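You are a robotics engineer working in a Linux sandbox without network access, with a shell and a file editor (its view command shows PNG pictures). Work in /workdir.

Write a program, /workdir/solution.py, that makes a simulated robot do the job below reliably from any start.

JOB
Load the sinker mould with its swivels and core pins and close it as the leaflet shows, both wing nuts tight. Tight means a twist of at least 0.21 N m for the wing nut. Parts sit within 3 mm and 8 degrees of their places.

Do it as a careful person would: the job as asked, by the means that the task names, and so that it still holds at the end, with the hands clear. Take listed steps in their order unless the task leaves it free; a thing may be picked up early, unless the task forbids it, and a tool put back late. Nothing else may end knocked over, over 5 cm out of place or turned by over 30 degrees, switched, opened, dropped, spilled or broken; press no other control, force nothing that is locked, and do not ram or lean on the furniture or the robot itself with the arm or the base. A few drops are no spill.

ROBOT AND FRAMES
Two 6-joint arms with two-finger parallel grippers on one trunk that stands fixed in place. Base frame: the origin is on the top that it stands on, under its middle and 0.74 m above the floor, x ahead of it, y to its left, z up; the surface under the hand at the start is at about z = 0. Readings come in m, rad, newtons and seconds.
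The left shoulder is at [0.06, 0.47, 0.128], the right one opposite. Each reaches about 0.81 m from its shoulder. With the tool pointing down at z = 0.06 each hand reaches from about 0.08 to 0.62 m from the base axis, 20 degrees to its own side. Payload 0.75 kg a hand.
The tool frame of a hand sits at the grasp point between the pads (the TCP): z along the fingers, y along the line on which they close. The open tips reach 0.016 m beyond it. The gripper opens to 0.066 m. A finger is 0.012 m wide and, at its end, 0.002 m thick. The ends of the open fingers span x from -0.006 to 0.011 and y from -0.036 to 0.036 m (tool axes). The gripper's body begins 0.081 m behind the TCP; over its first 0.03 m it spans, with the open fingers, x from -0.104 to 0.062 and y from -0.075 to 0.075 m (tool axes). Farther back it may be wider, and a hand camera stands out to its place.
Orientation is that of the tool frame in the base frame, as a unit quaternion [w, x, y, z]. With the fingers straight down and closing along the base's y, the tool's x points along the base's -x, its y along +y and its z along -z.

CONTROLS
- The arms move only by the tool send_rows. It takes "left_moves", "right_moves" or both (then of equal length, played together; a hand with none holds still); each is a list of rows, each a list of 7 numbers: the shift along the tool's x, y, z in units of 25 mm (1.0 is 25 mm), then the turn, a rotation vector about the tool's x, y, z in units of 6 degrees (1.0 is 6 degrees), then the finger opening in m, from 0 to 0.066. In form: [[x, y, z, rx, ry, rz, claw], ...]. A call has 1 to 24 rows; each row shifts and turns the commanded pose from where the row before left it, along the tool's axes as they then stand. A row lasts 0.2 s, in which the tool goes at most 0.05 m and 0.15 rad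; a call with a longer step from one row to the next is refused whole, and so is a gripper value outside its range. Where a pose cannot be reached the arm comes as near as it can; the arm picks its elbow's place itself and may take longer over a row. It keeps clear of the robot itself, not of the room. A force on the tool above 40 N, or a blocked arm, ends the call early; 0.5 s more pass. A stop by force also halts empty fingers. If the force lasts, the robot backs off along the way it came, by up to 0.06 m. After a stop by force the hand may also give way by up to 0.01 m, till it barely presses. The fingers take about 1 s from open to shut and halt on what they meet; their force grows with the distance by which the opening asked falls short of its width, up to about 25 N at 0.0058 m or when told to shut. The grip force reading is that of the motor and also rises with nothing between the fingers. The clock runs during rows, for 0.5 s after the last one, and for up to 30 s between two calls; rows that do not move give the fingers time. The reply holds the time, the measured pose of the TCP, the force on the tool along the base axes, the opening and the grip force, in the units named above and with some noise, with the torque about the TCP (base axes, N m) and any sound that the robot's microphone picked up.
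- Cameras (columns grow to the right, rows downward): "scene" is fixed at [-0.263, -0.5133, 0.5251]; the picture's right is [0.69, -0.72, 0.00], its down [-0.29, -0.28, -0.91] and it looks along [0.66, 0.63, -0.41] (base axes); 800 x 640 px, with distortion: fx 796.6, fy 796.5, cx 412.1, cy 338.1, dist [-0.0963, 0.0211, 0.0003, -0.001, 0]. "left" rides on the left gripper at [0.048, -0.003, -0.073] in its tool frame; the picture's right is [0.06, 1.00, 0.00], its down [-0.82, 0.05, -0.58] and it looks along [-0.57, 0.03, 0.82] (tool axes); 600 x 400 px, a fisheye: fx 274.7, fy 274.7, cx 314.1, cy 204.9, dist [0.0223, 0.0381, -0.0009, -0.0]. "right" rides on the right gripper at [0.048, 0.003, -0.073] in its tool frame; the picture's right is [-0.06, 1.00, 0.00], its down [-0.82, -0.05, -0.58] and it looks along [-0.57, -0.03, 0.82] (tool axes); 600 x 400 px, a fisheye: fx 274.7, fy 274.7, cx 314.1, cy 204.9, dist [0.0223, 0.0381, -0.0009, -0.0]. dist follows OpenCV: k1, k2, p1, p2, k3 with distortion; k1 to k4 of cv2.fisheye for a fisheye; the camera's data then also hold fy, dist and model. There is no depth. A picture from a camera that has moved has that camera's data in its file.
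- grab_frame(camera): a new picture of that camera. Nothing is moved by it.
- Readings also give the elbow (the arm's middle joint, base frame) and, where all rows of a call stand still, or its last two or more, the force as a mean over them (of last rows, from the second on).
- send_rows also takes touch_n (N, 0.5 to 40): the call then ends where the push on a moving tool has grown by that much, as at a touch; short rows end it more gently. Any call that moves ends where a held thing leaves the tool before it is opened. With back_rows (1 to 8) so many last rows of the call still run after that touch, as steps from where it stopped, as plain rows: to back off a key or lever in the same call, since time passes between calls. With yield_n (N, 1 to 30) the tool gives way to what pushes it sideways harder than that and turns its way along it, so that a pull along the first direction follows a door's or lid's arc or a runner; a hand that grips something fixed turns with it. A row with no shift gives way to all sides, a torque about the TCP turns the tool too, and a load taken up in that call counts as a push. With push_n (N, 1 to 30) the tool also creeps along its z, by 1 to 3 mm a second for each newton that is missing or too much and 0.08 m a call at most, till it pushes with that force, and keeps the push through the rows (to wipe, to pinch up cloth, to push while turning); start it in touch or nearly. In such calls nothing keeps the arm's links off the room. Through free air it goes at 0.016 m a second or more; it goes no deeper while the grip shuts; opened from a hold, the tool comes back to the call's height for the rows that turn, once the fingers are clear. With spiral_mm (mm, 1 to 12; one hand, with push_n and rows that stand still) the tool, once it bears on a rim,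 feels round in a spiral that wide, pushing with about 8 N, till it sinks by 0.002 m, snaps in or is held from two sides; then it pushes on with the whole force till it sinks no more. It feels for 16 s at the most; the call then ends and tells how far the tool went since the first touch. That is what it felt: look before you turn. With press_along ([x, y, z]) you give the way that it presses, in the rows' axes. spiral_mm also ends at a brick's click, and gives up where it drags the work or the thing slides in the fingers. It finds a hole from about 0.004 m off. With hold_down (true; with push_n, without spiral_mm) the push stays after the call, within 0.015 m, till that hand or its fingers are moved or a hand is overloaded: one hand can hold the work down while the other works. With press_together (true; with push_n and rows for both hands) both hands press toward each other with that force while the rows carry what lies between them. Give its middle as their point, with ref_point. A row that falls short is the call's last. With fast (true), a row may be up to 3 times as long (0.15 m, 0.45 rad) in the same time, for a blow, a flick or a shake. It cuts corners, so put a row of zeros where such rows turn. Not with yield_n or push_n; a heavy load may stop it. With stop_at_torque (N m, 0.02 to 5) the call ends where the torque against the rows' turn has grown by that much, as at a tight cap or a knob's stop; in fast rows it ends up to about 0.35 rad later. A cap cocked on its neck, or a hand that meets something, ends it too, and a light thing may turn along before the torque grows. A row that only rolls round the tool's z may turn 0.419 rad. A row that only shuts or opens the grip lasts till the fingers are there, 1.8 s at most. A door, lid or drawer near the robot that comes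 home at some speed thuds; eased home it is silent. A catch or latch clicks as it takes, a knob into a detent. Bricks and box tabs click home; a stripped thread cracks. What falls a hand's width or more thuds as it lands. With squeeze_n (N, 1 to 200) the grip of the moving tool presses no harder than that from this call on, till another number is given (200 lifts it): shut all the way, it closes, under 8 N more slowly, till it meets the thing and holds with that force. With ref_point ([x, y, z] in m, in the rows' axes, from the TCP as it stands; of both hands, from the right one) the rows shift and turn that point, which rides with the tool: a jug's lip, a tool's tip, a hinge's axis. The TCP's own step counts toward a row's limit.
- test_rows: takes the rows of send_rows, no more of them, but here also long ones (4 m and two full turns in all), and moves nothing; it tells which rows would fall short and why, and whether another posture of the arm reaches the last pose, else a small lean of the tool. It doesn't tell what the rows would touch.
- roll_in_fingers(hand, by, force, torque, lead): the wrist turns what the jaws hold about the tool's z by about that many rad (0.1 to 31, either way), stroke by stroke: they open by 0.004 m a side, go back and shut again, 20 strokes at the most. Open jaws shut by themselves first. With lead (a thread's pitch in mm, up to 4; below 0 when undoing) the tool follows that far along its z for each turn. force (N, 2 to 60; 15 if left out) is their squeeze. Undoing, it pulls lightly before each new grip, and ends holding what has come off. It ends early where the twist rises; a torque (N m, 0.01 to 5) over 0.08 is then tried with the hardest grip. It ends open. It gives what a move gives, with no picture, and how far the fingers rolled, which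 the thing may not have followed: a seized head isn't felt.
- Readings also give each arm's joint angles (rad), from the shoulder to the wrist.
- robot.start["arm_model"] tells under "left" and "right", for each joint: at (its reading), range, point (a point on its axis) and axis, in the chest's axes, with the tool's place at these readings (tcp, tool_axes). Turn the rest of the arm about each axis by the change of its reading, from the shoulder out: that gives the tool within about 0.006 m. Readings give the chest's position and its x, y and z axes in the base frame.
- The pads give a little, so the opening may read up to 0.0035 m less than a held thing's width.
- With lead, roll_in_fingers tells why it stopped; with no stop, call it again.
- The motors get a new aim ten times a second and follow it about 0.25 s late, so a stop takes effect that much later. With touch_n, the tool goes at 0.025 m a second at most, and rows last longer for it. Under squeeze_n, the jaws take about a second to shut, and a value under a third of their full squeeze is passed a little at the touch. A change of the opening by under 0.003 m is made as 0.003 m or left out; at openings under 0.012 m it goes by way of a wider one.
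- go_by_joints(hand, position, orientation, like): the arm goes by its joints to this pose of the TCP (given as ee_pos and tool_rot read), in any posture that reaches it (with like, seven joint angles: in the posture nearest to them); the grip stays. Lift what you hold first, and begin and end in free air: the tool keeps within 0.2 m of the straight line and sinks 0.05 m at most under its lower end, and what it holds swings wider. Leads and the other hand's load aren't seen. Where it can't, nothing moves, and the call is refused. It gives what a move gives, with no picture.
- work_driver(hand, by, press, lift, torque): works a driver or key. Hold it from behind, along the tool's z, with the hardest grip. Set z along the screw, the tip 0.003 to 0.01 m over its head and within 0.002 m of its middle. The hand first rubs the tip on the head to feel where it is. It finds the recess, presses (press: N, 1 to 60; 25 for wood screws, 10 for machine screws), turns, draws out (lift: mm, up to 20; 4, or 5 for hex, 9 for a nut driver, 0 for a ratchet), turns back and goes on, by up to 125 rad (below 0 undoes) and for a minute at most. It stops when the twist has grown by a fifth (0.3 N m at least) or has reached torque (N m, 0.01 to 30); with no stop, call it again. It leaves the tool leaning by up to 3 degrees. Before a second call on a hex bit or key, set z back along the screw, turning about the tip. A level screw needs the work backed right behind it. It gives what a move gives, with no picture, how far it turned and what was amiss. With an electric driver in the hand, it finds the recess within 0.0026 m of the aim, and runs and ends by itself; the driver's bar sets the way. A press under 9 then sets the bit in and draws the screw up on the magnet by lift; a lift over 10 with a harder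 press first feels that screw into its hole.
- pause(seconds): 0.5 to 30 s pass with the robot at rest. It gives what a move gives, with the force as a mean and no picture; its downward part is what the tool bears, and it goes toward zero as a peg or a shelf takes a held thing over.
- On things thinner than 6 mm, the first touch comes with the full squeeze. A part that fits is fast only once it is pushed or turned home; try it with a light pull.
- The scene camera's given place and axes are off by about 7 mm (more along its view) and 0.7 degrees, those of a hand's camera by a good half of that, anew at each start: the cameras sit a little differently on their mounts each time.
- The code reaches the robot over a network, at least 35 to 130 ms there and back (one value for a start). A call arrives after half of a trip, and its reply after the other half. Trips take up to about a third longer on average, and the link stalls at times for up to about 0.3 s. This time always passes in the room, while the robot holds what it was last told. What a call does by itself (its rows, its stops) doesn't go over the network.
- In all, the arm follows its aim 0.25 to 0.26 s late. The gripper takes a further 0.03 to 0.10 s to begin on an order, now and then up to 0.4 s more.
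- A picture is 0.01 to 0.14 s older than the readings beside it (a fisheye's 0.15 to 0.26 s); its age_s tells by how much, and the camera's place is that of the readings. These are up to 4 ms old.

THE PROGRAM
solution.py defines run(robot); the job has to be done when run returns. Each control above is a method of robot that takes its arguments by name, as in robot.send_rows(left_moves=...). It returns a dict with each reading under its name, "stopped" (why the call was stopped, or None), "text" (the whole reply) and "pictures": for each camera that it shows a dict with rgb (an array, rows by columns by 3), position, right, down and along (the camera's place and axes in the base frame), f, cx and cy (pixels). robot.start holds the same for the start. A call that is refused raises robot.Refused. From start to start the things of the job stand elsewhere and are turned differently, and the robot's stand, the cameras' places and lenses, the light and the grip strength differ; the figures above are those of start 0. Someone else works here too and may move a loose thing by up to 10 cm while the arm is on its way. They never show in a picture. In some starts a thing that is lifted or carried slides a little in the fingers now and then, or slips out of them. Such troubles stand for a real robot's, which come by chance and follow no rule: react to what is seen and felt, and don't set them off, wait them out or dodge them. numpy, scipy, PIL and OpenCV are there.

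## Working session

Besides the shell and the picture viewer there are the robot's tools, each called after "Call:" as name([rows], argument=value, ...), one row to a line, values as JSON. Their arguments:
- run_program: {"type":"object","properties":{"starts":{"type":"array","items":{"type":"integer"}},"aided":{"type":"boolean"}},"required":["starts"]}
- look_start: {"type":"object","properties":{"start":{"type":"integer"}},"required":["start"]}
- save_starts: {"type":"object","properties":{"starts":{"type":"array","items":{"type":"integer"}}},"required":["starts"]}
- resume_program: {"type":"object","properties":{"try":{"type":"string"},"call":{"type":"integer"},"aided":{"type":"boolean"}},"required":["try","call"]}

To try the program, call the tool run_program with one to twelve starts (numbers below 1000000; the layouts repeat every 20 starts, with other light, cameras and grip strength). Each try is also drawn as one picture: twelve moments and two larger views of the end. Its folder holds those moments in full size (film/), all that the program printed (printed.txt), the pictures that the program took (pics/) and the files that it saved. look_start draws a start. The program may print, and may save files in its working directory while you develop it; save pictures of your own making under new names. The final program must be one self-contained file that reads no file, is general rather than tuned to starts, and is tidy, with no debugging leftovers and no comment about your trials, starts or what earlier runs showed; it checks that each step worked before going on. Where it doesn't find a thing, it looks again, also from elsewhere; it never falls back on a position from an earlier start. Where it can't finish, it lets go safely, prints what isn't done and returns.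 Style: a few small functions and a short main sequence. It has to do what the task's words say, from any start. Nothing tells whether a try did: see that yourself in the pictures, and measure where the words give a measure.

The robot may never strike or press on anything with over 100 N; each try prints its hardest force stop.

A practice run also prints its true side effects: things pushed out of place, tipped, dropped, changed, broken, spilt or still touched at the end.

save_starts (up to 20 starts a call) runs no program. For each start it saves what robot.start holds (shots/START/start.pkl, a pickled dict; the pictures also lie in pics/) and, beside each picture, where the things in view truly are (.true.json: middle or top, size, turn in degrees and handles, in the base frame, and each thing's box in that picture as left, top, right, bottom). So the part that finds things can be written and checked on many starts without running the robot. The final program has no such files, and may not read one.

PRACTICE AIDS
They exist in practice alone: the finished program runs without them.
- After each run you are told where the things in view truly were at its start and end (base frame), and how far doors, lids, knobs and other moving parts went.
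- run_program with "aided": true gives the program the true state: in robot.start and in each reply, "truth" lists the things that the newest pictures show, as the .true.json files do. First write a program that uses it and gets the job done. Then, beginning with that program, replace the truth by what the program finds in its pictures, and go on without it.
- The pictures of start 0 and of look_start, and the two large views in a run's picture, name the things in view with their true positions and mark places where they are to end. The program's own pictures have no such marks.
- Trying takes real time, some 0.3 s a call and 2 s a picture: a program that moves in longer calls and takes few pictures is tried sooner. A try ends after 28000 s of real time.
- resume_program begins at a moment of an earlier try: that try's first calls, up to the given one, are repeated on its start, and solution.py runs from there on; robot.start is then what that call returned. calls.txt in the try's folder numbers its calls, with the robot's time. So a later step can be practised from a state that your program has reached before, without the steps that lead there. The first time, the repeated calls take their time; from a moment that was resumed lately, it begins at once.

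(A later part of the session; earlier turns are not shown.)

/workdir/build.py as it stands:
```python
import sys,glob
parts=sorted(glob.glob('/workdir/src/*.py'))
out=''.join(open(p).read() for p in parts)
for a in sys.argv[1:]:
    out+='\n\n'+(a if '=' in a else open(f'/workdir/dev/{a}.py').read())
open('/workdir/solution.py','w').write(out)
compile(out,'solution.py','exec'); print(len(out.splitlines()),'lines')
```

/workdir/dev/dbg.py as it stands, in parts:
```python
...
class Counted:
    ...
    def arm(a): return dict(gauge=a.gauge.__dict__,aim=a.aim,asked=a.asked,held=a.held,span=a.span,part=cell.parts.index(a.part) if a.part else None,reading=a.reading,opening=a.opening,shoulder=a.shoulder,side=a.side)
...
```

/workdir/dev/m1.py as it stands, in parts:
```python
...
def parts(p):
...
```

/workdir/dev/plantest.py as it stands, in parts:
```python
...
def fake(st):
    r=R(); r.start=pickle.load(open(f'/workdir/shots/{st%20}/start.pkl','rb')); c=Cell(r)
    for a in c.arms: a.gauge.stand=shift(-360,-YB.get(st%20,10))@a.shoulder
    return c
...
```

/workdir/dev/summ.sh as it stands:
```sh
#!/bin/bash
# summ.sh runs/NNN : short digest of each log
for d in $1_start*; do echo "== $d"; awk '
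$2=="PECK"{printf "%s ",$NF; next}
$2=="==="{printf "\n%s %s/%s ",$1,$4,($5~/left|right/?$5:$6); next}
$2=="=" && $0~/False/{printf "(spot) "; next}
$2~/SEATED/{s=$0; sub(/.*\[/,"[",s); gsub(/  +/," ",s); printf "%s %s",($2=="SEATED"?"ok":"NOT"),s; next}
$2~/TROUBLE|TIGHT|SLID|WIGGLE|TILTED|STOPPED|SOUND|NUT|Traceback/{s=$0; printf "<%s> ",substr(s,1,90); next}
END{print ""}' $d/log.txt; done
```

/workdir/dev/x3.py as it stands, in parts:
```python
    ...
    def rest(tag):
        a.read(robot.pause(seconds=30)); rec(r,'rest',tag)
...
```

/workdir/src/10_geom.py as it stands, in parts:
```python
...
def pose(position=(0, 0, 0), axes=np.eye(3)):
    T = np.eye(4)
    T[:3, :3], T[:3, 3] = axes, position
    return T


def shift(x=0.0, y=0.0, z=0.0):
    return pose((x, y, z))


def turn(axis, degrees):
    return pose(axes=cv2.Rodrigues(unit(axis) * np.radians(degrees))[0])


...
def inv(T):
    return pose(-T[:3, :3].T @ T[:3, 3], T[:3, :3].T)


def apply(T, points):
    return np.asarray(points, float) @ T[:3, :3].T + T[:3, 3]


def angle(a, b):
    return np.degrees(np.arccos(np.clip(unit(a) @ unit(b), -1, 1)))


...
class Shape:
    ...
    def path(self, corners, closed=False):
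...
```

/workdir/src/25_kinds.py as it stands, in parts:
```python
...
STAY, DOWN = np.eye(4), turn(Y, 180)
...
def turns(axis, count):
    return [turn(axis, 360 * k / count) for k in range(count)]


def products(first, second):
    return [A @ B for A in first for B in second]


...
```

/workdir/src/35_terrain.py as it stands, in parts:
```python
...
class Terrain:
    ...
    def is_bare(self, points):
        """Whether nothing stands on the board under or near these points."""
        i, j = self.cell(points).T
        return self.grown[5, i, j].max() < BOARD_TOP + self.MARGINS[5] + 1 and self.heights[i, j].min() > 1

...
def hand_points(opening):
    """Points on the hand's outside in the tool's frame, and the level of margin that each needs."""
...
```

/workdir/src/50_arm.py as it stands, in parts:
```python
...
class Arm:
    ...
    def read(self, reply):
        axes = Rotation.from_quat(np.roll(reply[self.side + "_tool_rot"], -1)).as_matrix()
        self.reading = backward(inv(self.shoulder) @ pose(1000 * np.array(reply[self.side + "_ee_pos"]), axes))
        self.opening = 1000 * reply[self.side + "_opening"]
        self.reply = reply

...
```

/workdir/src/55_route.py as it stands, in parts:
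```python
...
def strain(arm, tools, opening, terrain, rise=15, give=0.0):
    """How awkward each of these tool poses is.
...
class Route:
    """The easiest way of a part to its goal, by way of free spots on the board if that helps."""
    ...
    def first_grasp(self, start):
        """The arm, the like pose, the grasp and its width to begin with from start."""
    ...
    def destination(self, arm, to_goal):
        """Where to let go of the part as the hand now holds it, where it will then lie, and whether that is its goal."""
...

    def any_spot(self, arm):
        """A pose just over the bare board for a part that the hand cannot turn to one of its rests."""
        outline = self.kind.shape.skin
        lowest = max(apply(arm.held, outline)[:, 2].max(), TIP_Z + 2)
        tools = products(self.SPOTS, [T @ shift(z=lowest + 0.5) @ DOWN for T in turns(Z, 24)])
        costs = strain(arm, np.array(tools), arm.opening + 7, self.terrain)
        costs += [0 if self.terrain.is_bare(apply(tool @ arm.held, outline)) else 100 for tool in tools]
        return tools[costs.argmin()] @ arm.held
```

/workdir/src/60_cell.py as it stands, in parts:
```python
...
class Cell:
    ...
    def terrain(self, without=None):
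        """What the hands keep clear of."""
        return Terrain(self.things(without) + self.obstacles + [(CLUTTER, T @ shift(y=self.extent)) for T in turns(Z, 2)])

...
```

```bash
cd /workdir; cat dev/ed.py; python3 - <<'E'
import sys; sys.path.insert(0,'dev')
from ed import *
s=open('src/55_route.py').read()
i=s.index('    def any_spot(self, arm):')
s=s[:i]+'''    def any_spot(self, arm):
        """A pose just over the bare board, as like a rest as may be, for a part that the hand cannot turn to one."""
        outline = apply(arm.held, self.kind.shape.skin)
        points = np.vstack([outline, hand_points(arm.opening + 9)[0] + 2 * Z])
        ups = (self.rests[:, None] @ np.array(self.kind.alike) @ inv(arm.held))[..., 2, :3]
        attitudes = products(turns(Z, 24), [turn(X, a) @ DOWN for a in (-35, -20, 0, 20, 35)])
        tools = products(self.SPOTS, [shift(z=0.5 - apply(T, points)[:, 2].min()) @ T for T in attitudes])
        costs = strain(arm, np.array(tools), arm.opening + 7, self.terrain)
        costs += [3 * np.linalg.norm(ups - T[2, :3], axis=-1).min() + 100 * (not self.terrain.is_bare(apply(T, outline)))
                  for T in tools]
        return tools[costs.argmin()] @ arm.held
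'''
open('src/55_route.py','w').write(s)
E
cat > /tmp/t.py <<'E'
import sys; sys.path.insert(0,'/workdir/dev')
import plantest
from plantest import *
for st in (13,1):
  for roll in (30,40,49,60,77,90):
    c=fake(st); p=c.parts[2]; p.pose=shift(-56,100,18+max(4.7,4.5*np.sin(np.radians(roll))+0.8))@turn(Z,40)@turn(X,roll)
    out=[]
    for k in range(5):
        t=time.time(); r=Route(c.arms,p,c.terrain(p))
        a,p.pose,g,w=r.first_grasp(p.pose); a.held=inv(g); a.span=a.opening=w-1.4; end,rest,final=r.destination(a,True)
        out.append('%s take %.0f put %.0f -> roll %.0f z %.1f %s'%(a.side[0],angle((p.pose@g)[:3,2],-Z),angle((end@g)[:3,2],-Z),angle(end[:3,2],Z),end[2,3]-22.7,final))
        p.pose=rest.copy(); p.pose[2,3]=22.8
        if final: break
    print(st,roll,' | '.join(out))
E
python3 /tmp/t.py
```

```text
def _p(f): return f if '/' in f else '/workdir/src/'+f+'.py'
def sub(f,a,b):
    f=_p(f); s=open(f).read(); assert s.count(a)==1,(f,s.count(a),a); open(f,'w').write(s.replace(a,b))
def between(f,a,b,new):
    f=_p(f); s=open(f).read(); i=s.index(a); j=s.index(b,i+1) if b else len(s); open(f,'w').write(s[:i]+new+s[j:])
13 30 l take 10 put 31 -> roll 0 z 13.8 True
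13 40 l take 0 put 35 -> roll 6 z 6.1 False | r take 6 put 0 -> roll 0 z 13.8 True
13 49 l take 0 put 35 -> roll 14 z 6.1 False | r take 5 put 10 -> roll 0 z 13.8 True
13 60 l take 0 put 35 -> roll 25 z 6.1 False | r take 6 put 20 -> roll 0 z 13.8 True
13 77 l take 0 put 35 -> roll 42 z 6.1 False | r take 0 put 35 -> roll 8 z 6.1 False | r take 6 put 10 -> roll 0 z 13.8 True
13 90 l take 0 put 35 -> roll 55 z 6.1 False | r take 0 put 35 -> roll 21 z 6.1 False | r take 5 put 20 -> roll 0 z 13.8 True
1 30 l take 10 put 31 -> roll 0 z 13.8 True
1 40 l take 0 put 35 -> roll 6 z 6.1 False | l take 6 put 0 -> roll 0 z 13.8 True
1 49 l take 0 put 35 -> roll 14 z 6.1 False | l take 5 put 10 -> roll 0 z 13.8 True
1 60 l take 0 put 35 -> roll 25 z 6.1 False | l take 6 put 20 -> roll 0 z 13.8 True
1 77 l take 0 put 35 -> roll 42 z 6.1 False | l take 0 put 35 -> roll 8 z 6.1 False | l take 6 put 10 -> roll 0 z 13.8 True
1 90 l take 0 put 35 -> roll 55 z 6.1 False | l take 0 put 35 -> roll 21 z 6.1 False | l take 5 put 20 -> roll 0 z 13.8 True
```

```bash
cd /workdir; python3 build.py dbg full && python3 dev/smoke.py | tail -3
```

```text
1915 lines
undefined: set()
unknown attrs: set()
unused: {'load_state'}
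```

Call:
run_program(starts=[140,146,147,148,150,153])

```text
start 140: the program ran to its end; ended at 1773 s after 1143 calls; force stops 0; side effects: none; picture: runs/040_start140/film.png
truly, at the start (base frame, m): locating dowel middle [0.445, 0.44, 0.035], turned -90.0 degrees; locating dowel middle [0.445, 0.4, 0.035], turned -90.0 degrees; barrel swivel middle [0.275, 0.365, 0.03], turned -90.0 degrees; barrel swivel middle [0.275, 0.32, 0.03], turned -90.0 degrees; barrel swivel middle [0.275, 0.275, 0.03], turned -90.0 degrees; core pin middle [0.289, -0.055, 0.031], turned -90.0 degrees; core pin middle [0.289, -0.1, 0.031], turned -90.0 degrees; core pin middle [0.289, -0.145, 0.031], turned -90.0 degrees; upper mould half middle [0.37, 0.365, 0.047], turned -90.0 degrees; sprue plate middle [0.455, -0.145, 0.03], turned -90.0 degrees; spacer collar middle [0.416, -0.062, 0.023], turned 28.0 degrees; spacer collar middle [0.468, 0.18, 0.023], turned -33.0 degrees; wing nut middle [0.4, -0.227, 0.023], turned -109.0 degrees; wing nut middle [0.351, -0.23, 0.023], turned 161.0 degrees; lower mould half middle [0.393, 0.11, 0.049], turned -90.0 degrees; mould project board middle [0.36, 0.11, 0.017], turned -90.0 degrees
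truly, at the end (base frame, m): locating dowel middle [0.425, 0.209, 0.038], turned -89.0 degrees; locating dowel middle [0.425, 0.013, 0.038], turned -76.0 degrees; barrel swivel middle [0.37, 0.181, 0.037], turned 90.0 degrees; barrel swivel middle [0.37, 0.153, 0.037], turned -90.0 degrees; barrel swivel middle [0.37, 0.125, 0.037], turned -90.0 degrees; core pin middle [0.395, 0.097, 0.036], turned -90.0 degrees; core pin middle [0.395, 0.069, 0.036], turned -90.0 degrees; core pin middle [0.395, 0.042, 0.036], turned -90.0 degrees; upper mould half middle [0.408, 0.111, 0.059], turned -90.0 degrees; sprue plate middle [0.4, 0.112, 0.056], turned -90.0 degrees; spacer collar middle [0.4, 0.209, 0.064], turned 73.0 degrees; spacer collar middle [0.401, 0.013, 0.064], turned -80.0 degrees; wing nut middle [0.4, 0.013, 0.077], turned -20.0 degrees; wing nut middle [0.4, 0.209, 0.077], turned -17.0 degrees; blue fishing t-shirt middle [0.405, -0.409, 0.035], its own corners (two of the hem, then the upper outer ends) [[0.41, -0.328, 0.002], [0.428, -0.404, 0.001], [0.307, -0.425, 0.001], [0.478, -0.348, 0.003]], the middle of its top edge [0.352, -0.501, 0.002], 17% lying open; lower mould half middle [0.391, 0.111, 0.049], turned -90.0 degrees
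The mould is loaded and closed, and both wing nuts are tight.
calls 1143 time 3972 cpu 143 MB 384

start 146: the program ran to its end; ended at 1615 s after 1049 calls; force stops 0; side effects: none; picture: runs/040_start146/film.png
truly, at the start (base frame, m): locating dowel middle [0.445, 0.34, 0.035], turned -90.0 degrees; locating dowel middle [0.445, 0.3, 0.035], turned -90.0 degrees; barrel swivel middle [0.275, 0.265, 0.03], turned -90.0 degrees; barrel swivel middle [0.275, 0.22, 0.03], turned -90.0 degrees; barrel swivel middle [0.275, 0.175, 0.03], turned -90.0 degrees; core pin middle [0.289, -0.155, 0.031], turned -90.0 degrees; core pin middle [0.289, -0.2, 0.031], turned -90.0 degrees; core pin middle [0.289, -0.245, 0.031], turned -90.0 degrees; upper mould half middle [0.37, 0.265, 0.047], turned -90.0 degrees; sprue plate middle [0.455, -0.245, 0.03], turned -90.0 degrees; spacer collar middle [0.316, 0.001, 0.023], turned 21.0 degrees; spacer collar middle [0.506, 0.036, 0.023], turned 89.0 degrees; wing nut middle [0.425, -0.385, 0.01], turned 44.0 degrees; wing nut middle [0.325, -0.296, 0.023], turned 148.0 degrees; lower mould half middle [0.393, 0.01, 0.049], turned -90.0 degrees; mould project board middle [0.36, 0.01, 0.017], turned -90.0 degrees
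truly, at the end (base frame, m): locating dowel middle [0.428, 0.108, 0.038], turned -60.0 degrees; locating dowel middle [0.425, -0.088, 0.038], turned 119.0 degrees; barrel swivel middle [0.373, 0.081, 0.037], turned 89.0 degrees; barrel swivel middle [0.372, 0.052, 0.037], turned -91.0 degrees; barrel swivel middle [0.372, 0.025, 0.037], turned 89.0 degrees; core pin middle [0.395, -0.004, 0.036], turned -91.0 degrees; core pin middle [0.395, -0.031, 0.036], turned -91.0 degrees; core pin middle [0.395, -0.059, 0.036], turned -91.0 degrees; upper mould half middle [0.409, 0.01, 0.059], turned -91.0 degrees; sprue plate middle [0.402, 0.01, 0.056], turned -91.0 degrees; spacer collar middle [0.4, -0.088, 0.064], turned 2.0 degrees; spacer collar middle [0.403, 0.108, 0.064], turned -112.0 degrees; wing nut middle [0.403, 0.108, 0.077], turned 156.0 degrees; wing nut middle [0.4, -0.088, 0.077], turned 156.0 degrees; blue fishing t-shirt middle [0.405, -0.508, 0.035], its own corners (two of the hem, then the upper outer ends) [[0.41, -0.428, 0.002], [0.428, -0.504, 0.001], [0.307, -0.525, 0.001], [0.478, -0.448, 0.003]], the middle of its top edge [0.353, -0.601, 0.002], 17% lying open
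The mould is loaded and closed, and both wing nuts are tight.
calls 1049 time 4237 cpu 152 MB 349

start 147: the program ran to its end; ended at 1676 s after 1068 calls; force stops 0; side effects: none; picture: runs/040_start147/film.png
truly, at the start (base frame, m): locating dowel middle [0.445, 0.34, 0.035], turned -90.0 degrees; locating dowel middle [0.445, 0.3, 0.035], turned -90.0 degrees; barrel swivel middle [0.275, 0.265, 0.03], turned -90.0 degrees; barrel swivel middle [0.275, 0.22, 0.03], turned -90.0 degrees; barrel swivel middle [0.275, 0.175, 0.03], turned -90.0 degrees; core pin middle [0.289, -0.155, 0.031], turned -90.0 degrees; core pin middle [0.289, -0.2, 0.031], turned -90.0 degrees; core pin middle [0.289, -0.245, 0.031], turned -90.0 degrees; upper mould half middle [0.37, 0.265, 0.047], turned -90.0 degrees; sprue plate middle [0.455, -0.245, 0.03], turned -90.0 degrees; spacer collar middle [0.325, -0.095, 0.023], turned -178.0 degrees; spacer collar middle [0.495, -0.182, 0.023], turned 104.0 degrees; wing nut middle [0.557, -0.346, 0.006], turned 24.0 degrees; wing nut middle [0.402, -0.273, 0.023], turned 132.0 degrees; lower mould half middle [0.393, 0.01, 0.049], turned -90.0 degrees; mould project board middle [0.36, 0.01, 0.017], turned -90.0 degrees
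truly, at the end (base frame, m): locating dowel middle [0.428, 0.108, 0.038], turned -98.0 degrees; locating dowel middle [0.425, -0.088, 0.038], turned 135.0 degrees; barrel swivel middle [0.373, 0.081, 0.037], turned 89.0 degrees; barrel swivel middle [0.373, 0.052, 0.037], turned -91.0 degrees; barrel swivel middle [0.373, 0.025, 0.037], turned -91.0 degrees; core pin middle [0.395, -0.004, 0.036], turned -91.0 degrees; core pin middle [0.395, -0.031, 0.036], turned -91.0 degrees; core pin middle [0.395, -0.059, 0.036], turned -91.0 degrees; upper mould half middle [0.41, 0.01, 0.059], turned -91.0 degrees; sprue plate middle [0.402, 0.01, 0.056], turned -91.0 degrees; spacer collar middle [0.403, 0.108, 0.064], turned -39.0 degrees; spacer collar middle [0.4, -0.087, 0.064], turned 131.0 degrees; wing nut middle [0.403, 0.108, 0.077], turned -26.0 degrees; wing nut middle [0.401, -0.088, 0.077], turned 157.0 degrees; blue fishing t-shirt middle [0.405, -0.509, 0.035], its own corners (two of the hem, then the upper outer ends) [[0.41, -0.428, 0.002], [0.428, -0.504, 0.001], [0.307, -0.525, 0.001], [0.478, -0.448, 0.003]], the middle of its top edge [0.353, -0.601, 0.002], 17% lying open
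The mould is loaded and closed, and both wing nuts are tight.
calls 1068 time 3713 cpu 152 MB 373

start 148: the program ran to its end; ended at 1790 s after 1116 calls; force stops 0; side effects: none; picture: runs/040_start148/film.png
truly, at the start (base frame, m): locating dowel middle [0.445, 0.34, 0.035], turned -90.0 degrees; locating dowel middle [0.445, 0.3, 0.035], turned -90.0 degrees; barrel swivel middle [0.275, 0.265, 0.03], turned -90.0 degrees; barrel swivel middle [0.275, 0.22, 0.03], turned -90.0 degrees; barrel swivel middle [0.275, 0.175, 0.03], turned -90.0 degrees; core pin middle [0.289, -0.155, 0.031], turned -90.0 degrees; core pin middle [0.289, -0.2, 0.031], turned -90.0 degrees; core pin middle [0.289, -0.245, 0.031], turned -90.0 degrees; upper mould half middle [0.37, 0.265, 0.047], turned -90.0 degrees; sprue plate middle [0.455, -0.245, 0.03], turned -90.0 degrees; spacer collar middle [0.388, -0.13, 0.023], turned 66.0 degrees; spacer collar middle [0.363, -0.19, 0.023], turned 50.0 degrees; wing nut middle [0.348, -0.367, 0.023], turned -11.0 degrees; lower mould half middle [0.393, 0.01, 0.049], turned -90.0 degrees; mould project board middle [0.36, 0.01, 0.017], turned -90.0 degrees; mould leaflet middle [0.626, 0.001, 0.133], turned -91.0 degrees
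truly, at the end (base frame, m): locating dowel middle [0.428, 0.108, 0.038], turned -60.0 degrees; locating dowel middle [0.425, -0.088, 0.038], turned 178.0 degrees; barrel swivel middle [0.372, 0.081, 0.037], turned 89.0 degrees; barrel swivel middle [0.372, 0.052, 0.037], turned -91.0 degrees; barrel swivel middle [0.372, 0.024, 0.037], turned -91.0 degrees; core pin middle [0.395, -0.004, 0.036], turned -91.0 degrees; core pin middle [0.394, -0.032, 0.036], turned -91.0 degrees; core pin middle [0.394, -0.06, 0.036], turned -91.0 degrees; upper mould half middle [0.409, 0.01, 0.059], turned -91.0 degrees; sprue plate middle [0.401, 0.01, 0.056], turned -91.0 degrees; spacer collar middle [0.403, 0.108, 0.064], turned -178.0 degrees; spacer collar middle [0.4, -0.087, 0.064], turned 0.0 degrees; wing nut middle [0.4, -0.088, 0.077], turned 157.0 degrees; wing nut middle [0.403, 0.108, 0.077], turned -24.0 degrees; blue fishing t-shirt middle [0.405, -0.509, 0.035], its own corners (two of the hem, then the upper outer ends) [[0.41, -0.428, 0.002], [0.428, -0.504, 0.001], [0.307, -0.525, 0.001], [0.478, -0.448, 0.003]], the middle of its top edge [0.352, -0.601, 0.002], 17% lying open
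The mould is loaded and closed, and both wing nuts are tight.
calls 1116 time 3897 cpu 179 MB 352

start 150: the program ran to its end; ended at 2634 s after 1250 calls; force stops 0; side effects: none; picture: runs/040_start150/film.png
truly, at the start (base frame, m): locating dowel middle [0.445, 0.34, 0.035], turned -90.0 degrees; locating dowel middle [0.445, 0.3, 0.035], turned -90.0 degrees; barrel swivel middle [0.275, 0.265, 0.03], turned -90.0 degrees; barrel swivel middle [0.275, 0.22, 0.03], turned -90.0 degrees; barrel swivel middle [0.275, 0.175, 0.03], turned -90.0 degrees; core pin middle [0.289, -0.155, 0.031], turned -90.0 degrees; core pin middle [0.289, -0.2, 0.031], turned -90.0 degrees; core pin middle [0.289, -0.245, 0.031], turned -90.0 degrees; upper mould half middle [0.37, 0.265, 0.047], turned -90.0 degrees; sprue plate middle [0.455, -0.245, 0.03], turned -90.0 degrees; spacer collar middle [0.495, 0.011, 0.023], turned 146.0 degrees; spacer collar middle [0.489, -0.129, 0.023], turned 90.0 degrees; wing nut middle [0.334, -0.29, 0.023], turned -99.0 degrees; wing nut middle [0.268, -0.422, 0.006], turned -78.0 degrees; lower mould half middle [0.393, 0.01, 0.049], turned -90.0 degrees; mould project board middle [0.36, 0.01, 0.017], turned -90.0 degrees
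truly, at the end (base frame, m): barrel swivel middle [0.341, 0.081, 0.045], turned 90.0 degrees; barrel swivel middle [0.342, 0.052, 0.045], turned -89.0 degrees; upper mould half middle [0.383, 0.01, 0.062], turned -89.0 degrees; sprue plate middle [0.374, 0.011, 0.061], turned -90.0 degrees; spacer collar middle [0.404, 0.109, 0.057], turned 104.0 degrees; spacer collar middle [0.403, -0.091, 0.057], turned 77.0 degrees; wing nut middle [0.403, 0.111, 0.07], turned 1.0 degrees; wing nut middle [0.268, -0.422, 0.006], turned -78.0 degrees; blue fishing t-shirt middle [0.403, -0.51, 0.034], its own corners (two of the hem, then the upper outer ends) [[0.41, -0.428, 0.002], [0.428, -0.504, 0.001], [0.307, -0.525, 0.001], [0.478, -0.448, 0.003]], the middle of its top edge [0.352, -0.601, 0.002], 18% lying open
Stopped: a wing nut is not to be seen. Not done: wing nut, wing nut
calls 1250 time 4426 cpu 1188 MB 424

start 153: the program ran to its end; ended at 2660 s after 1357 calls; force stops 1, the hardest at 40 N; side effects: none; picture: runs/040_start153/film.png
truly, at the start (base frame, m): locating dowel middle [0.445, 0.24, 0.035], turned -90.0 degrees; locating dowel middle [0.445, 0.2, 0.035], turned -90.0 degrees; barrel swivel middle [0.275, 0.165, 0.03], turned -90.0 degrees; barrel swivel middle [0.275, 0.12, 0.03], turned -90.0 degrees; barrel swivel middle [0.275, 0.075, 0.03], turned -90.0 degrees; core pin middle [0.289, -0.255, 0.031], turned -90.0 degrees; core pin middle [0.289, -0.3, 0.031], turned -90.0 degrees; core pin middle [0.289, -0.345, 0.031], turned -90.0 degrees; upper mould half middle [0.37, 0.165, 0.047], turned -90.0 degrees; sprue plate middle [0.455, -0.345, 0.03], turned -90.0 degrees; spacer collar middle [0.469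, -0.208, 0.023], turned -155.0 degrees; spacer collar middle [0.382, -0.24, 0.023], turned -78.0 degrees; wing nut middle [0.36, -0.405, 0.023], turned -4.0 degrees; wing nut middle [0.312, -0.397, 0.023], turned 101.0 degrees; mould project board middle [0.36, -0.09, 0.017], turned -90.0 degrees; lower mould half middle [0.393, -0.09, 0.049], turned -90.0 degrees
truly, at the end (base frame, m): locating dowel middle [0.446, -0.213, 0.038], turned -173.0 degrees; barrel swivel middle [0.404, -0.041, 0.037], turned 86.0 degrees; barrel swivel middle [0.402, -0.069, 0.037], turned -94.0 degrees; barrel swivel middle [0.4, -0.097, 0.037], turned -94.0 degrees; core pin middle [0.422, -0.127, 0.036], turned -95.0 degrees; core pin middle [0.42, -0.155, 0.036], turned -95.0 degrees; core pin middle [0.418, -0.182, 0.036], turned -95.0 degrees; upper mould half middle [0.437, -0.114, 0.059], turned -95.0 degrees; sprue plate middle [0.428, -0.113, 0.056], turned 85.0 degrees; spacer collar middle [0.436, -0.016, 0.065], turned 171.0 degrees; spacer collar middle [0.421, -0.211, 0.065], turned -156.0 degrees; wing nut middle [0.437, -0.015, 0.078], turned 147.0 degrees; wing nut middle [0.321, -0.414, 0.023], turned 97.0 degrees; blue fishing t-shirt middle [0.412, -0.608, 0.033], its own corners (two of the hem, then the upper outer ends) [[0.41, -0.528, 0.002], [0.428, -0.604, 0.001], [0.307, -0.625, 0.001], [0.478, -0.548, 0.003]], the middle of its top edge [0.354, -0.701, 0.002], 17% lying open; lower mould half middle [0.42, -0.112, 0.049], turned -95.0 degrees; mould project board middle [0.387, -0.11, 0.017], turned -94.0 degrees
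Stopped: a wing nut is not to be seen. Not done: wing nut, wing nut
calls 1357 time 5995 cpu 764 MB 352
```

```bash
cd /workdir; bash dev/summ.sh runs/040 | cut -c1-260 | sed -n '/start150/,$p'
```

```text
== runs/040_start150

111 dowel/left (spot) 0.8 
146 dowel/right < 168 SLID? 1> 0.8 ok [0.22 0.09 1.06] 0.3 deg
191 dowel/left < 209 SLID? 1> < 215 SLID? 1> -0.2 ok [-0.28 -0.3 -0.43] 0.5 deg
240 swivel/left 0.5 ok [-0.11 0.05 0.15] 0.2 deg
281 swivel/left 3.4! 0.6 ok [-0.37 -0.34 0.11] 0.3 deg
338 swivel/left 0.7 ok [-1.03 -0. 0.08] 0.5 deg
371 core/right 0.7 ok [-0.56 -0.03 -0.58] 0.5 deg
410 core/right 0.0 ok [-0.22 -0.13 -0.38] 0.9 deg
460 core/right -0.4 ok [ 0.19 -0.02 -0.37] 1.6 degok [-0.12 -0.12 -0.17] 0.7 degok [-0.38 -0.49 0.02] 0.2 degok [-0.69 -0.09 0.1 ] 0.6 degok [-0.32 -0.02 -0.46] 0.4 degok [ 0.08 -0.28 -0.53] 1.0 degok [-0.32 -0.14 -0.37] 1.3 deg
505 upper/left 42.5! < 566 WIGGLE> < 571 WIGGLE> < 580 WIGGLE> < 586 WIGGLE> 13.4 ok [0.34 0.27 0.42] 0.4 deg
591 sprue/right 0.7 ok [ 0.54 -0.17 0.43] 0.8 deg
648 collar/left < 665 SLID? 1> (spot) < 668 STOPPED send_rows stopped in row 9 (left hand): the held thing left the tool; the com> < 669 TROUBLE the left arm was stopped> 
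691 collar/left 0.6 < 735 TROUBLE the collar is not where it was> ok [-0.39 0.75 -1.32] 0.4 deg
855 collar/right 0.1 < 904 TROUBLE the collar is not where it was> ok [-0.05 -0.09 -0.1 ] 0.2 deg
940 wing/right (spot) -0.9 < 975 TROUBLE the wing nut is not where it was> 
994 wing/left 0.0 <1030 TROUBLE the wing nut is not where it was> 
== runs/040_start153

67 dowel/left (spot) 0.6 
104 dowel/right < 122 SLID? 1> < 124 SLID? 2> (spot) 3.9 
141 dowel/right 1.2 ok [-0.53 0.28 -0.67] 0.4 deg
183 dowel/left 13.4! 0.2 ok [ 0.06 0.02 -0.29] 0.1 deg
258 swivel/right 0.8 ok [ 0.12 -0.04 0.17] 0.6 deg
294 swivel/left (spot) 0.7 
325 swivel/right 0.2 ok [0.57 0.18 0.17] 0.1 deg
371 swivel/left 0.8 ok [ 0.22 -0.51 0.12] 1.7 deg
415 core/right -0.5 ok [-0.66 -0.04 -0.55] 1.0 deg
455 core/right 0.6 ok [-0.31 0.04 -0.4 ] 0.3 deg
487 core/right 0.0 ok [ 0.77 -0.45 -0.32] 1.8 degok [ 0.2 -0.17 0.01] 0.3 degok [0.78 0.18 0.09] 0.6 degok [ 0.21 -0.27 -0.12] 0.4 degok [-0.73 -0.07 -0.17] 2.3 degok [-0.21 0.08 -0.34] 0.8 degok [-0.02 -0.57 -0.41] 0.1 deg
530 upper/left (spot) 0.4 
571 upper/right 1.3 ok [ 0.62 -0.01 0.79] 0.3 deg
617 sprue/right 0.8 ok [-0.13 0.23 0.74] 0.6 deg
665 collar/right 1.2 ok [-0.06 0.39 0.6 ] 1.0 deg
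709 collar/right 2.4 ok [ 0.4 -0.21 0.33] 0.8 deg
750 wing/right (spot) 0.6 
793 wing/left 0.7 ok [0.28 0.1 0.52] 0.7 deg
838 screw/left < 918 STOPPED send_rows stopped in row 5 (left hand): the held thing left the tool; the com> < 925 STOPPED send_rows stopped in row 8 (left hand): the force on the tool passed its limi> < 993 TROUBLE a wing nut does not run down its stud> ok [ 0
995 screw/left <1018 STOPPED send_rows stopped in row 15 (left hand): the held thing left the tool; the co> <1030 STOPPED send_rows stopped in row 18 (left hand): the held thing left the tool; the co> <1041 STOPPED send_rows stopped in row 10 (left hand): the 
```

View /workdir/runs/040_start150/film.png

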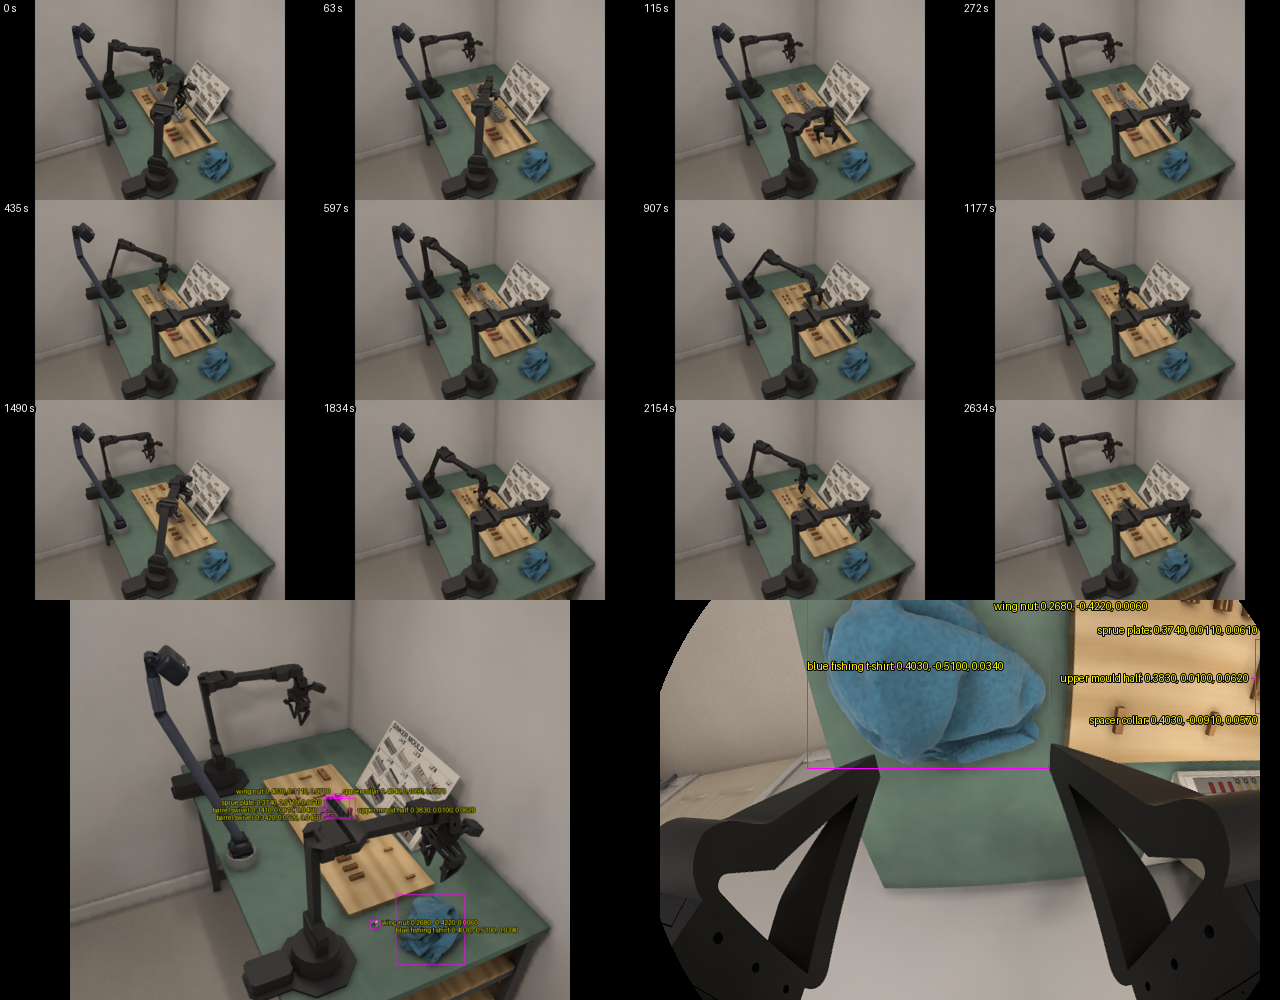

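```bash
cd /workdir; awk '$1>=505 && $1<=692' runs/040_start150/log.txt | cut -c1-170 | grep -v agree | awk '!/recog/ || $0 ~ / 0\.[5-9][0-9] \[/' | grep -vE "refit" | head -150
```

```text
 505 look left 0.79 tip [ 20.9 -17.2  86.7] corr [-0.7  -0.01 -0.99] open 65.8
 505   scan [-1.00 0.00 0.00 | 0.0 0.0 0.0]
 505 SEATED swivel [-0.12 -0.12 -0.17] 0.7 deg
 505 STATE 2
 505 SEATED swivel [-0.38 -0.49  0.02] 0.2 deg
 505 STATE 3
 505 SEATED swivel [-0.69 -0.09  0.1 ] 0.6 deg
 505 STATE 4
 505 SEATED core pin [-0.32 -0.02 -0.46] 0.4 deg
 505 STATE 5
 505 SEATED core pin [ 0.08 -0.28 -0.53] 1.0 deg
 505 STATE 6
 505 SEATED core pin [-0.32 -0.14 -0.37] 1.3 deg
 505 STATE 7
 505 === plan upper half left w 58 tilt 18 q [-0.4  0.1  0.5 -0.4  0.8  1.4]
 507 look left 0.78 tip [-28.5 255.9  89.2] corr [-0.36  0.38 -0.36] open 65.8
 508     glide z 70.9 miss [-0.2   0.79 -0.33] rot [ 0.1  0.4 -0.5] push -0.1 
 509     glide z 55.9 miss [-0.13  0.36  0.16] rot [-0.1  0.2 -0.3] push 4.3 
 510 look left 0.78 tip [ 10.1 255.3  56.2] corr [ 0.21 -0.26  0.09] open 65.8
 515     sink z 39.9 miss [ 0.05  0.38 -0.42] rot [-0.   0.  -0.1] push 3.7 True
 517     sink z 36.2 miss [-0.25  0.06 -0.25] rot [-0.   0.   0.1] push 3.7 True
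 518     grip (0,) -> 57.6 force 33.0
 519     glide z 65.7 miss [-1.35  0.1  -3.27] rot [-0.1  0.3 -0.3] push -5.3 
 520 look left 0.76 tip [  8.1 255.9  61.7] corr [-0.43  0.38 -0.78] open 57.6
 520   = dest [42.  0. 38.] True part tilt 0 tilt 18 q [-0.9  0.7 -0.5 -0.2  1.1  0.8]
 522 look left 0.77 tip [ 52.4   5.8 122.7] corr [0.54 1.11 1.  ] open 57.6
 523     glide z 103.5 miss [-0.08  1.91 -1.94] rot [ 0.2 -0.  -0.3] push 4.2 
 524 look left 0.71 tip [ 49.6   1.5 103. ] corr [-0.26 -0.65  1.45] open 57.6
 528     sink z 83.3 miss [-0.01 -0.12  0.35] rot [0.3 0.2 0.1] push 2.4 True
 531     sink z 74.3 miss [0.76 0.   6.52] rot [0.1 0.  0. ] push 12.3 False
 531   PECK upper half entry 42.0 42.5!
 532     glide z 115.5 miss [-1.15  1.33 -4.45] rot [ 0.3  0.4 -0.6] push -5.5 
 533 look left 0.70 tip [ 49.3   1.5 110.4] corr [ 0.45 -0.   -0.67] open 57.6
 535 look left 0.72 tip [ 48.5   2.4 111.8] corr [-0.32 -0.29  0.02] open 57.6
 536     glide z 103.5 miss [0.59 0.93 3.19] rot [ 0.2 -0.  -0.2] push 2.8 
 537 look left 0.76 tip [ 50.8   1.  106.5] corr [ 0.22 -0.01 -0.19] open 57.6
 544     sink z 83.3 miss [-0.67  0.76  0.5 ] rot [ 0.2 -0.  -0.3] push 1.2 True
 545     glide z 113.5 miss [-1.39  1.5  -6.97] rot [ 0.5  0.4 -0.6] push -4.6 
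 546     glide z 102.5 miss [-0.31  0.99 -1.09] rot [ 0.3  0.  -0.3] push 2.1 
 552     sink z 83.3 miss [-0.76  0.63 -1.61] rot [ 0.1 -0.   0.2] push 1.9 True
 559     sink z 74.3 miss [0.18 0.68 0.43] rot [-0.2 -0.4 -0. ] push 4.0 True
 560 look left 0.69 tip [50.   0.8 84. ] corr [-0.02  0.    0.09] open 57.6
 560 entered
 565     sink z 39.1 miss [ 0.99 -0.33 19.25] rot [-0.9 -0.7  0.1] push 15.1 False
 566 WIGGLE
 567     sink z 39.1 miss [ 0.99 -1.   18.98] rot [-1.6 -1.2 -0. ] push 14.5 False
 568     glide z 71.4 miss [-0.55  1.3  -2.99] rot [ 0.4  0.2 -0.2] push -4.7 
 570     sink z 39.1 miss [ 1.73 -0.79 19.16] rot [-1.6 -1.3 -0.3] push 6.8 False
 571 WIGGLE
 575     sink z 39.1 miss [ 1.19 -0.93 12.69] rot [-3.  -1.9 -0.1] push 13.5 False
 576     glide z 65.2 miss [-0.41  0.85 -3.9 ] rot [ 0.3  0.1 -0.1] push -6.7 
 579     sink z 39.1 miss [ 1.32 -0.59 12.64] rot [-3.2 -2.2 -0.2] push 8.6 False
 580 WIGGLE
 581     sink z 39.1 miss [ 0.99 -0.52 12.64] rot [-3.7 -2.4  0.3] push 7.9 False
 582     glide z 65.2 miss [-0.42  0.22 -3.9 ] rot [ 0.1  0.1 -0. ] push -7.7 
 585     sink z 39.1 miss [ 1.15 -0.78 12.62] rot [-3.8 -2.5 -0.2] push 6.0 False
 586 WIGGLE
 586   PECK upper half entry 42.0 13.4
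 587     grip (66.1,) -> 66.0 force 0.0
 588     glide z 94.2 miss [ 0.41 -0.21 -0.19] rot [-0.1  0.2 -0.5] push -5.4 
 589 look left 0.58 tip [50.5 -1.6 93.4] corr [-0.01 -0.31 -0.57] open 66.0
 590     glide z 124.1 miss [1.65 0.05 0.42] rot [-0.2 -0.2 -0.6] push 0.0 
 591 look left 0.57 tip [ 10.7   4.7 124.9] corr [0.   0.09 0.36] open 66.0
 591   scan [0.00 0.00 -2.00 | 0.0 0.0 0.0]
 591   scan [0.00 0.00 -4.00 | 0.0 0.0 0.0]
 591 SEATED upper half [0.34 0.27 0.42] 0.4 deg
 591 STATE 8
 591 === plan sprue plate right w 26 tilt 20 q [0.3 0.4 0.2 0.4 0.9 1.7]
 594 look right 0.69 tip [ 134.2 -308.5   78.1] corr [-0.44  0.41 -0.38] open 34.5
 595     glide z 67.3 miss [ 1.8  -0.28 -0.13] rot [-0.2 -0.2  0.3] push -0.7 
 596     glide z 52.3 miss [ 1.18 -0.03  0.59] rot [-0.2  0.   0.2] push 4.0 
 597 look right 0.80 tip [  96.7 -274.8   53.2] corr [0.4  0.53 0.32] open 34.5
 602     sink z 36.3 miss [ 0.19 -0.09 -0.06] rot [-0.2  0.8 -0.1] push 3.6 True
 604     sink z 32.6 miss [ 0.56 -0.43  0.49] rot [-0.3  0.7 -0.1] push 3.8 True
 605     grip (0,) -> 25.7 force 32.9
 606     glide z 62.6 miss [-1.29 -0.52 -4.11] rot [-0.2  0.4  1. ] push -7.5 
 607 look right 0.71 tip [  94.2 -275.7   58.3] corr [-0.1   0.64 -0.18] open 25.7
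 607   = dest [42.  0. 52.] True part tilt 0 tilt 20 q [ 0.9  0.7 -0.4  0.3  1.1  2.3]
 609 look right 0.61 tip [ 41.9 -26.1 117.4] corr [ 0.74 -1.93  0.84] open 25.7
 610     glide z 100.6 miss [ 1.1  -2.71 -2.76] rot [-0.7 -0.3  0.3] push 0.7 
 611 look right 0.68 tip [ 43.  -23.6  98.2] corr [-0.14 -0.26  0.37] open 25.7
 614     sink z 83.3 miss [-1.12 -0.83 -0.62] rot [-1.1  0.1 -0. ] push 0.4 True
 615     glide z 110.6 miss [-0.92 -1.21 -6.59] rot [-0.9  0.1  0.7] push -6.5 
 616     glide z 99.6 miss [-0.32 -1.32 -3.62] rot [-0.7 -0.1  0.2] push -0.1 
 621     sink z 83.3 miss [-1.18  0.16 -1.6 ] rot [-0.5 -0.1 -0.2] push 0.5 True
 622     glide z 111.6 miss [-0.94 -1.02 -5.56] rot [-0.7  0.   0.5] push -7.0 
 623     glide z 100.6 miss [-1.12 -0.74  0.66] rot [-0.5 -0.   0.4] push 1.1 
 631     sink z 83.3 miss [ 0.99  0.36 -0.19] rot [-0.1 -0.4 -0.1] push 1.2 True
 636     sink z 74.3 miss [ 0.34 -0.27 -0.1 ] rot [-0.1 -0.4  0. ] push 1.6 True
 637 look right 0.66 tip [ 42.2 -20.9  80.4] corr [-0.11 -0.   -0.11] open 25.5
 637 entered
 643     sink z 53.1 miss [ 0.58 -0.22 -0.06] rot [ 0.1 -0.5 -0.1] push 1.9 True
 643   PECK sprue plate entry 28.0 0.7
 644     grip (34.2,) -> 34.5 force 0.0
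 645     glide z 89.5 miss [-0.57  1.52  1.42] rot [ 0.1 -0.1  0.7] push -4.4 
 646 look right 0.78 tip [ 43.5 -18.5  90.1] corr [ 0.32 -0.42 -0.8 ] open 34.5
 647     glide z 113.2 miss [ 1.54  0.5  -0.37] rot [-0.1 -0.1  0.5] push 1.4 
 648 look right 0.71 tip [  6.1 -50.4 113.1] corr [ 0.3  -0.    0.36] open 34.5
 648   scan [0.00 0.00 -2.00 | 0.0 0.0 0.0]
 648 SEATED sprue plate [ 0.54 -0.17  0.43] 0.8 deg
 648 STATE 9
 648 === plan collar left w 16 tilt 0 q [-1.   0.6 -0.3  0.   1.2  0.6]
 651 look left 0.76 tip [-44.9  42.1  91.7] corr [-0.83  0.87 -0.53] open 24.9
 652     glide z 67.8 miss [0.24 0.76 2.  ] rot [-0.   0.2 -0.4] push -1.0 
 653     glide z 52.8 miss [0.06 0.95 1.84] rot [-0.2  0.  -0.4] push 3.0 
 654 look left 0.67 tip [-6.2 56.3 54.9] corr [ 0.45 -0.47  0.32] open 24.9
 654   scan [1.00 0.00 -0.00 | 0.0 0.0 0.0]
 660     sink z 37.0 miss [-0.18 -0.02  0.41] rot [0.8 0.  0.1] push 2.4 True
 662     sink z 33.3 miss [-0.8   0.6  -0.78] rot [1.  0.1 0.1] push 2.8 True
 663     grip (0,) -> 15.8 force 33.0
 664     glide z 62.4 miss [ -2.69  -0.37 -17.96] rot [ 0.8  1.1 -1. ] push -20.0 
 665 look left 0.28 tip [-8.1 55.6 44.4] corr [0. 0. 0.] open 16.3
 665 SLID? 1
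 666     glide z 52.4 miss [  3.21   0.38 -10.17] rot [ 0.2  0.2 -0.5] push -10.9 
 667 look left 0.25 tip [-12.9  56.   42.3] corr [0. 0. 0.] open 16.1
 667   = dest [-76.7   52.62  26.5 ] False part tilt 86 tilt 0 q [-1.1  0.5 -0.1  0.   1.1 -0. ]
 668 STOPPED send_rows stopped in row 9 (left hand): the held thing left the tool; the commanded pose is now the measured one
 669 TROUBLE the left arm was stopped
 670     grip (8.0,) -> 7.9 force 0.1
 671     glide z 102.8 miss [-0.08  0.39 -0.72] rot [-0.1 -0.1 -0. ] push -3.9 
 673 look left 0.19 tip [-77.   33.5  82.3] corr [0. 0. 0.] open 66.0
 675 look left 0.22 tip [-55.   74.8  71.9] corr [0. 0. 0.] open 66.0
 675   scan [4.00 3.00 0.00 | -0.0 0.0 7.2]
 677 look left 0.35 tip [-110.7   14.3  156.4] corr [0. 0. 0.] open 66.0
 679 look left 0.32 tip [-22.9  95.7 149.4] corr [0. 0. 0.] open 66.0
 679  recog collar [-32.  67.  24.] 2 13 0.59 [-18.3  70.4  27.9] tilt 89
 681 look left 0.20 tip [-43.7  46.7  81.8] corr [0. 0. 0.] open 66.0
 683 look left 0.20 tip [-23.4  88.5  69.8] corr [0. 0. 0.] open 66.0
 683  recog collar [-32.  67.  24.] 2 13 0.50 [-27.4  63.5  24.1] tilt 90
 685 look left 0.25 tip [-22.4  47.1  77.6] corr [0. 0. 0.] open 66.0
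 687 look left 0.31 tip [-47.2  85.2  69.8] corr [0. 0. 0.] open 66.0
 687  recog collar [-37.  10.  24.] 2 13 0.50 [-28.3   7.7  29.6] tilt 8
 687  recog collar [120.  84.  24.] 1 13 0.90 [121.1  77.9  22.4] tilt 3
 689 look left 0.16 tip [94.1 67.9 81.2] corr [0. 0. 0.] open 66.0
 691 look left 0.18 tip [117.  112.1  70.5] corr [0. 0. 0.] open 66.0
 691  recog collar [120.  84.  24.] 2 13 0.90 [120.7  77.4  22. ] tilt 3
 691 STATE found
 691 === plan collar left w 16 tilt 9 q [-0.8  0.7 -0.5  0.   1.2 -0.2]
```

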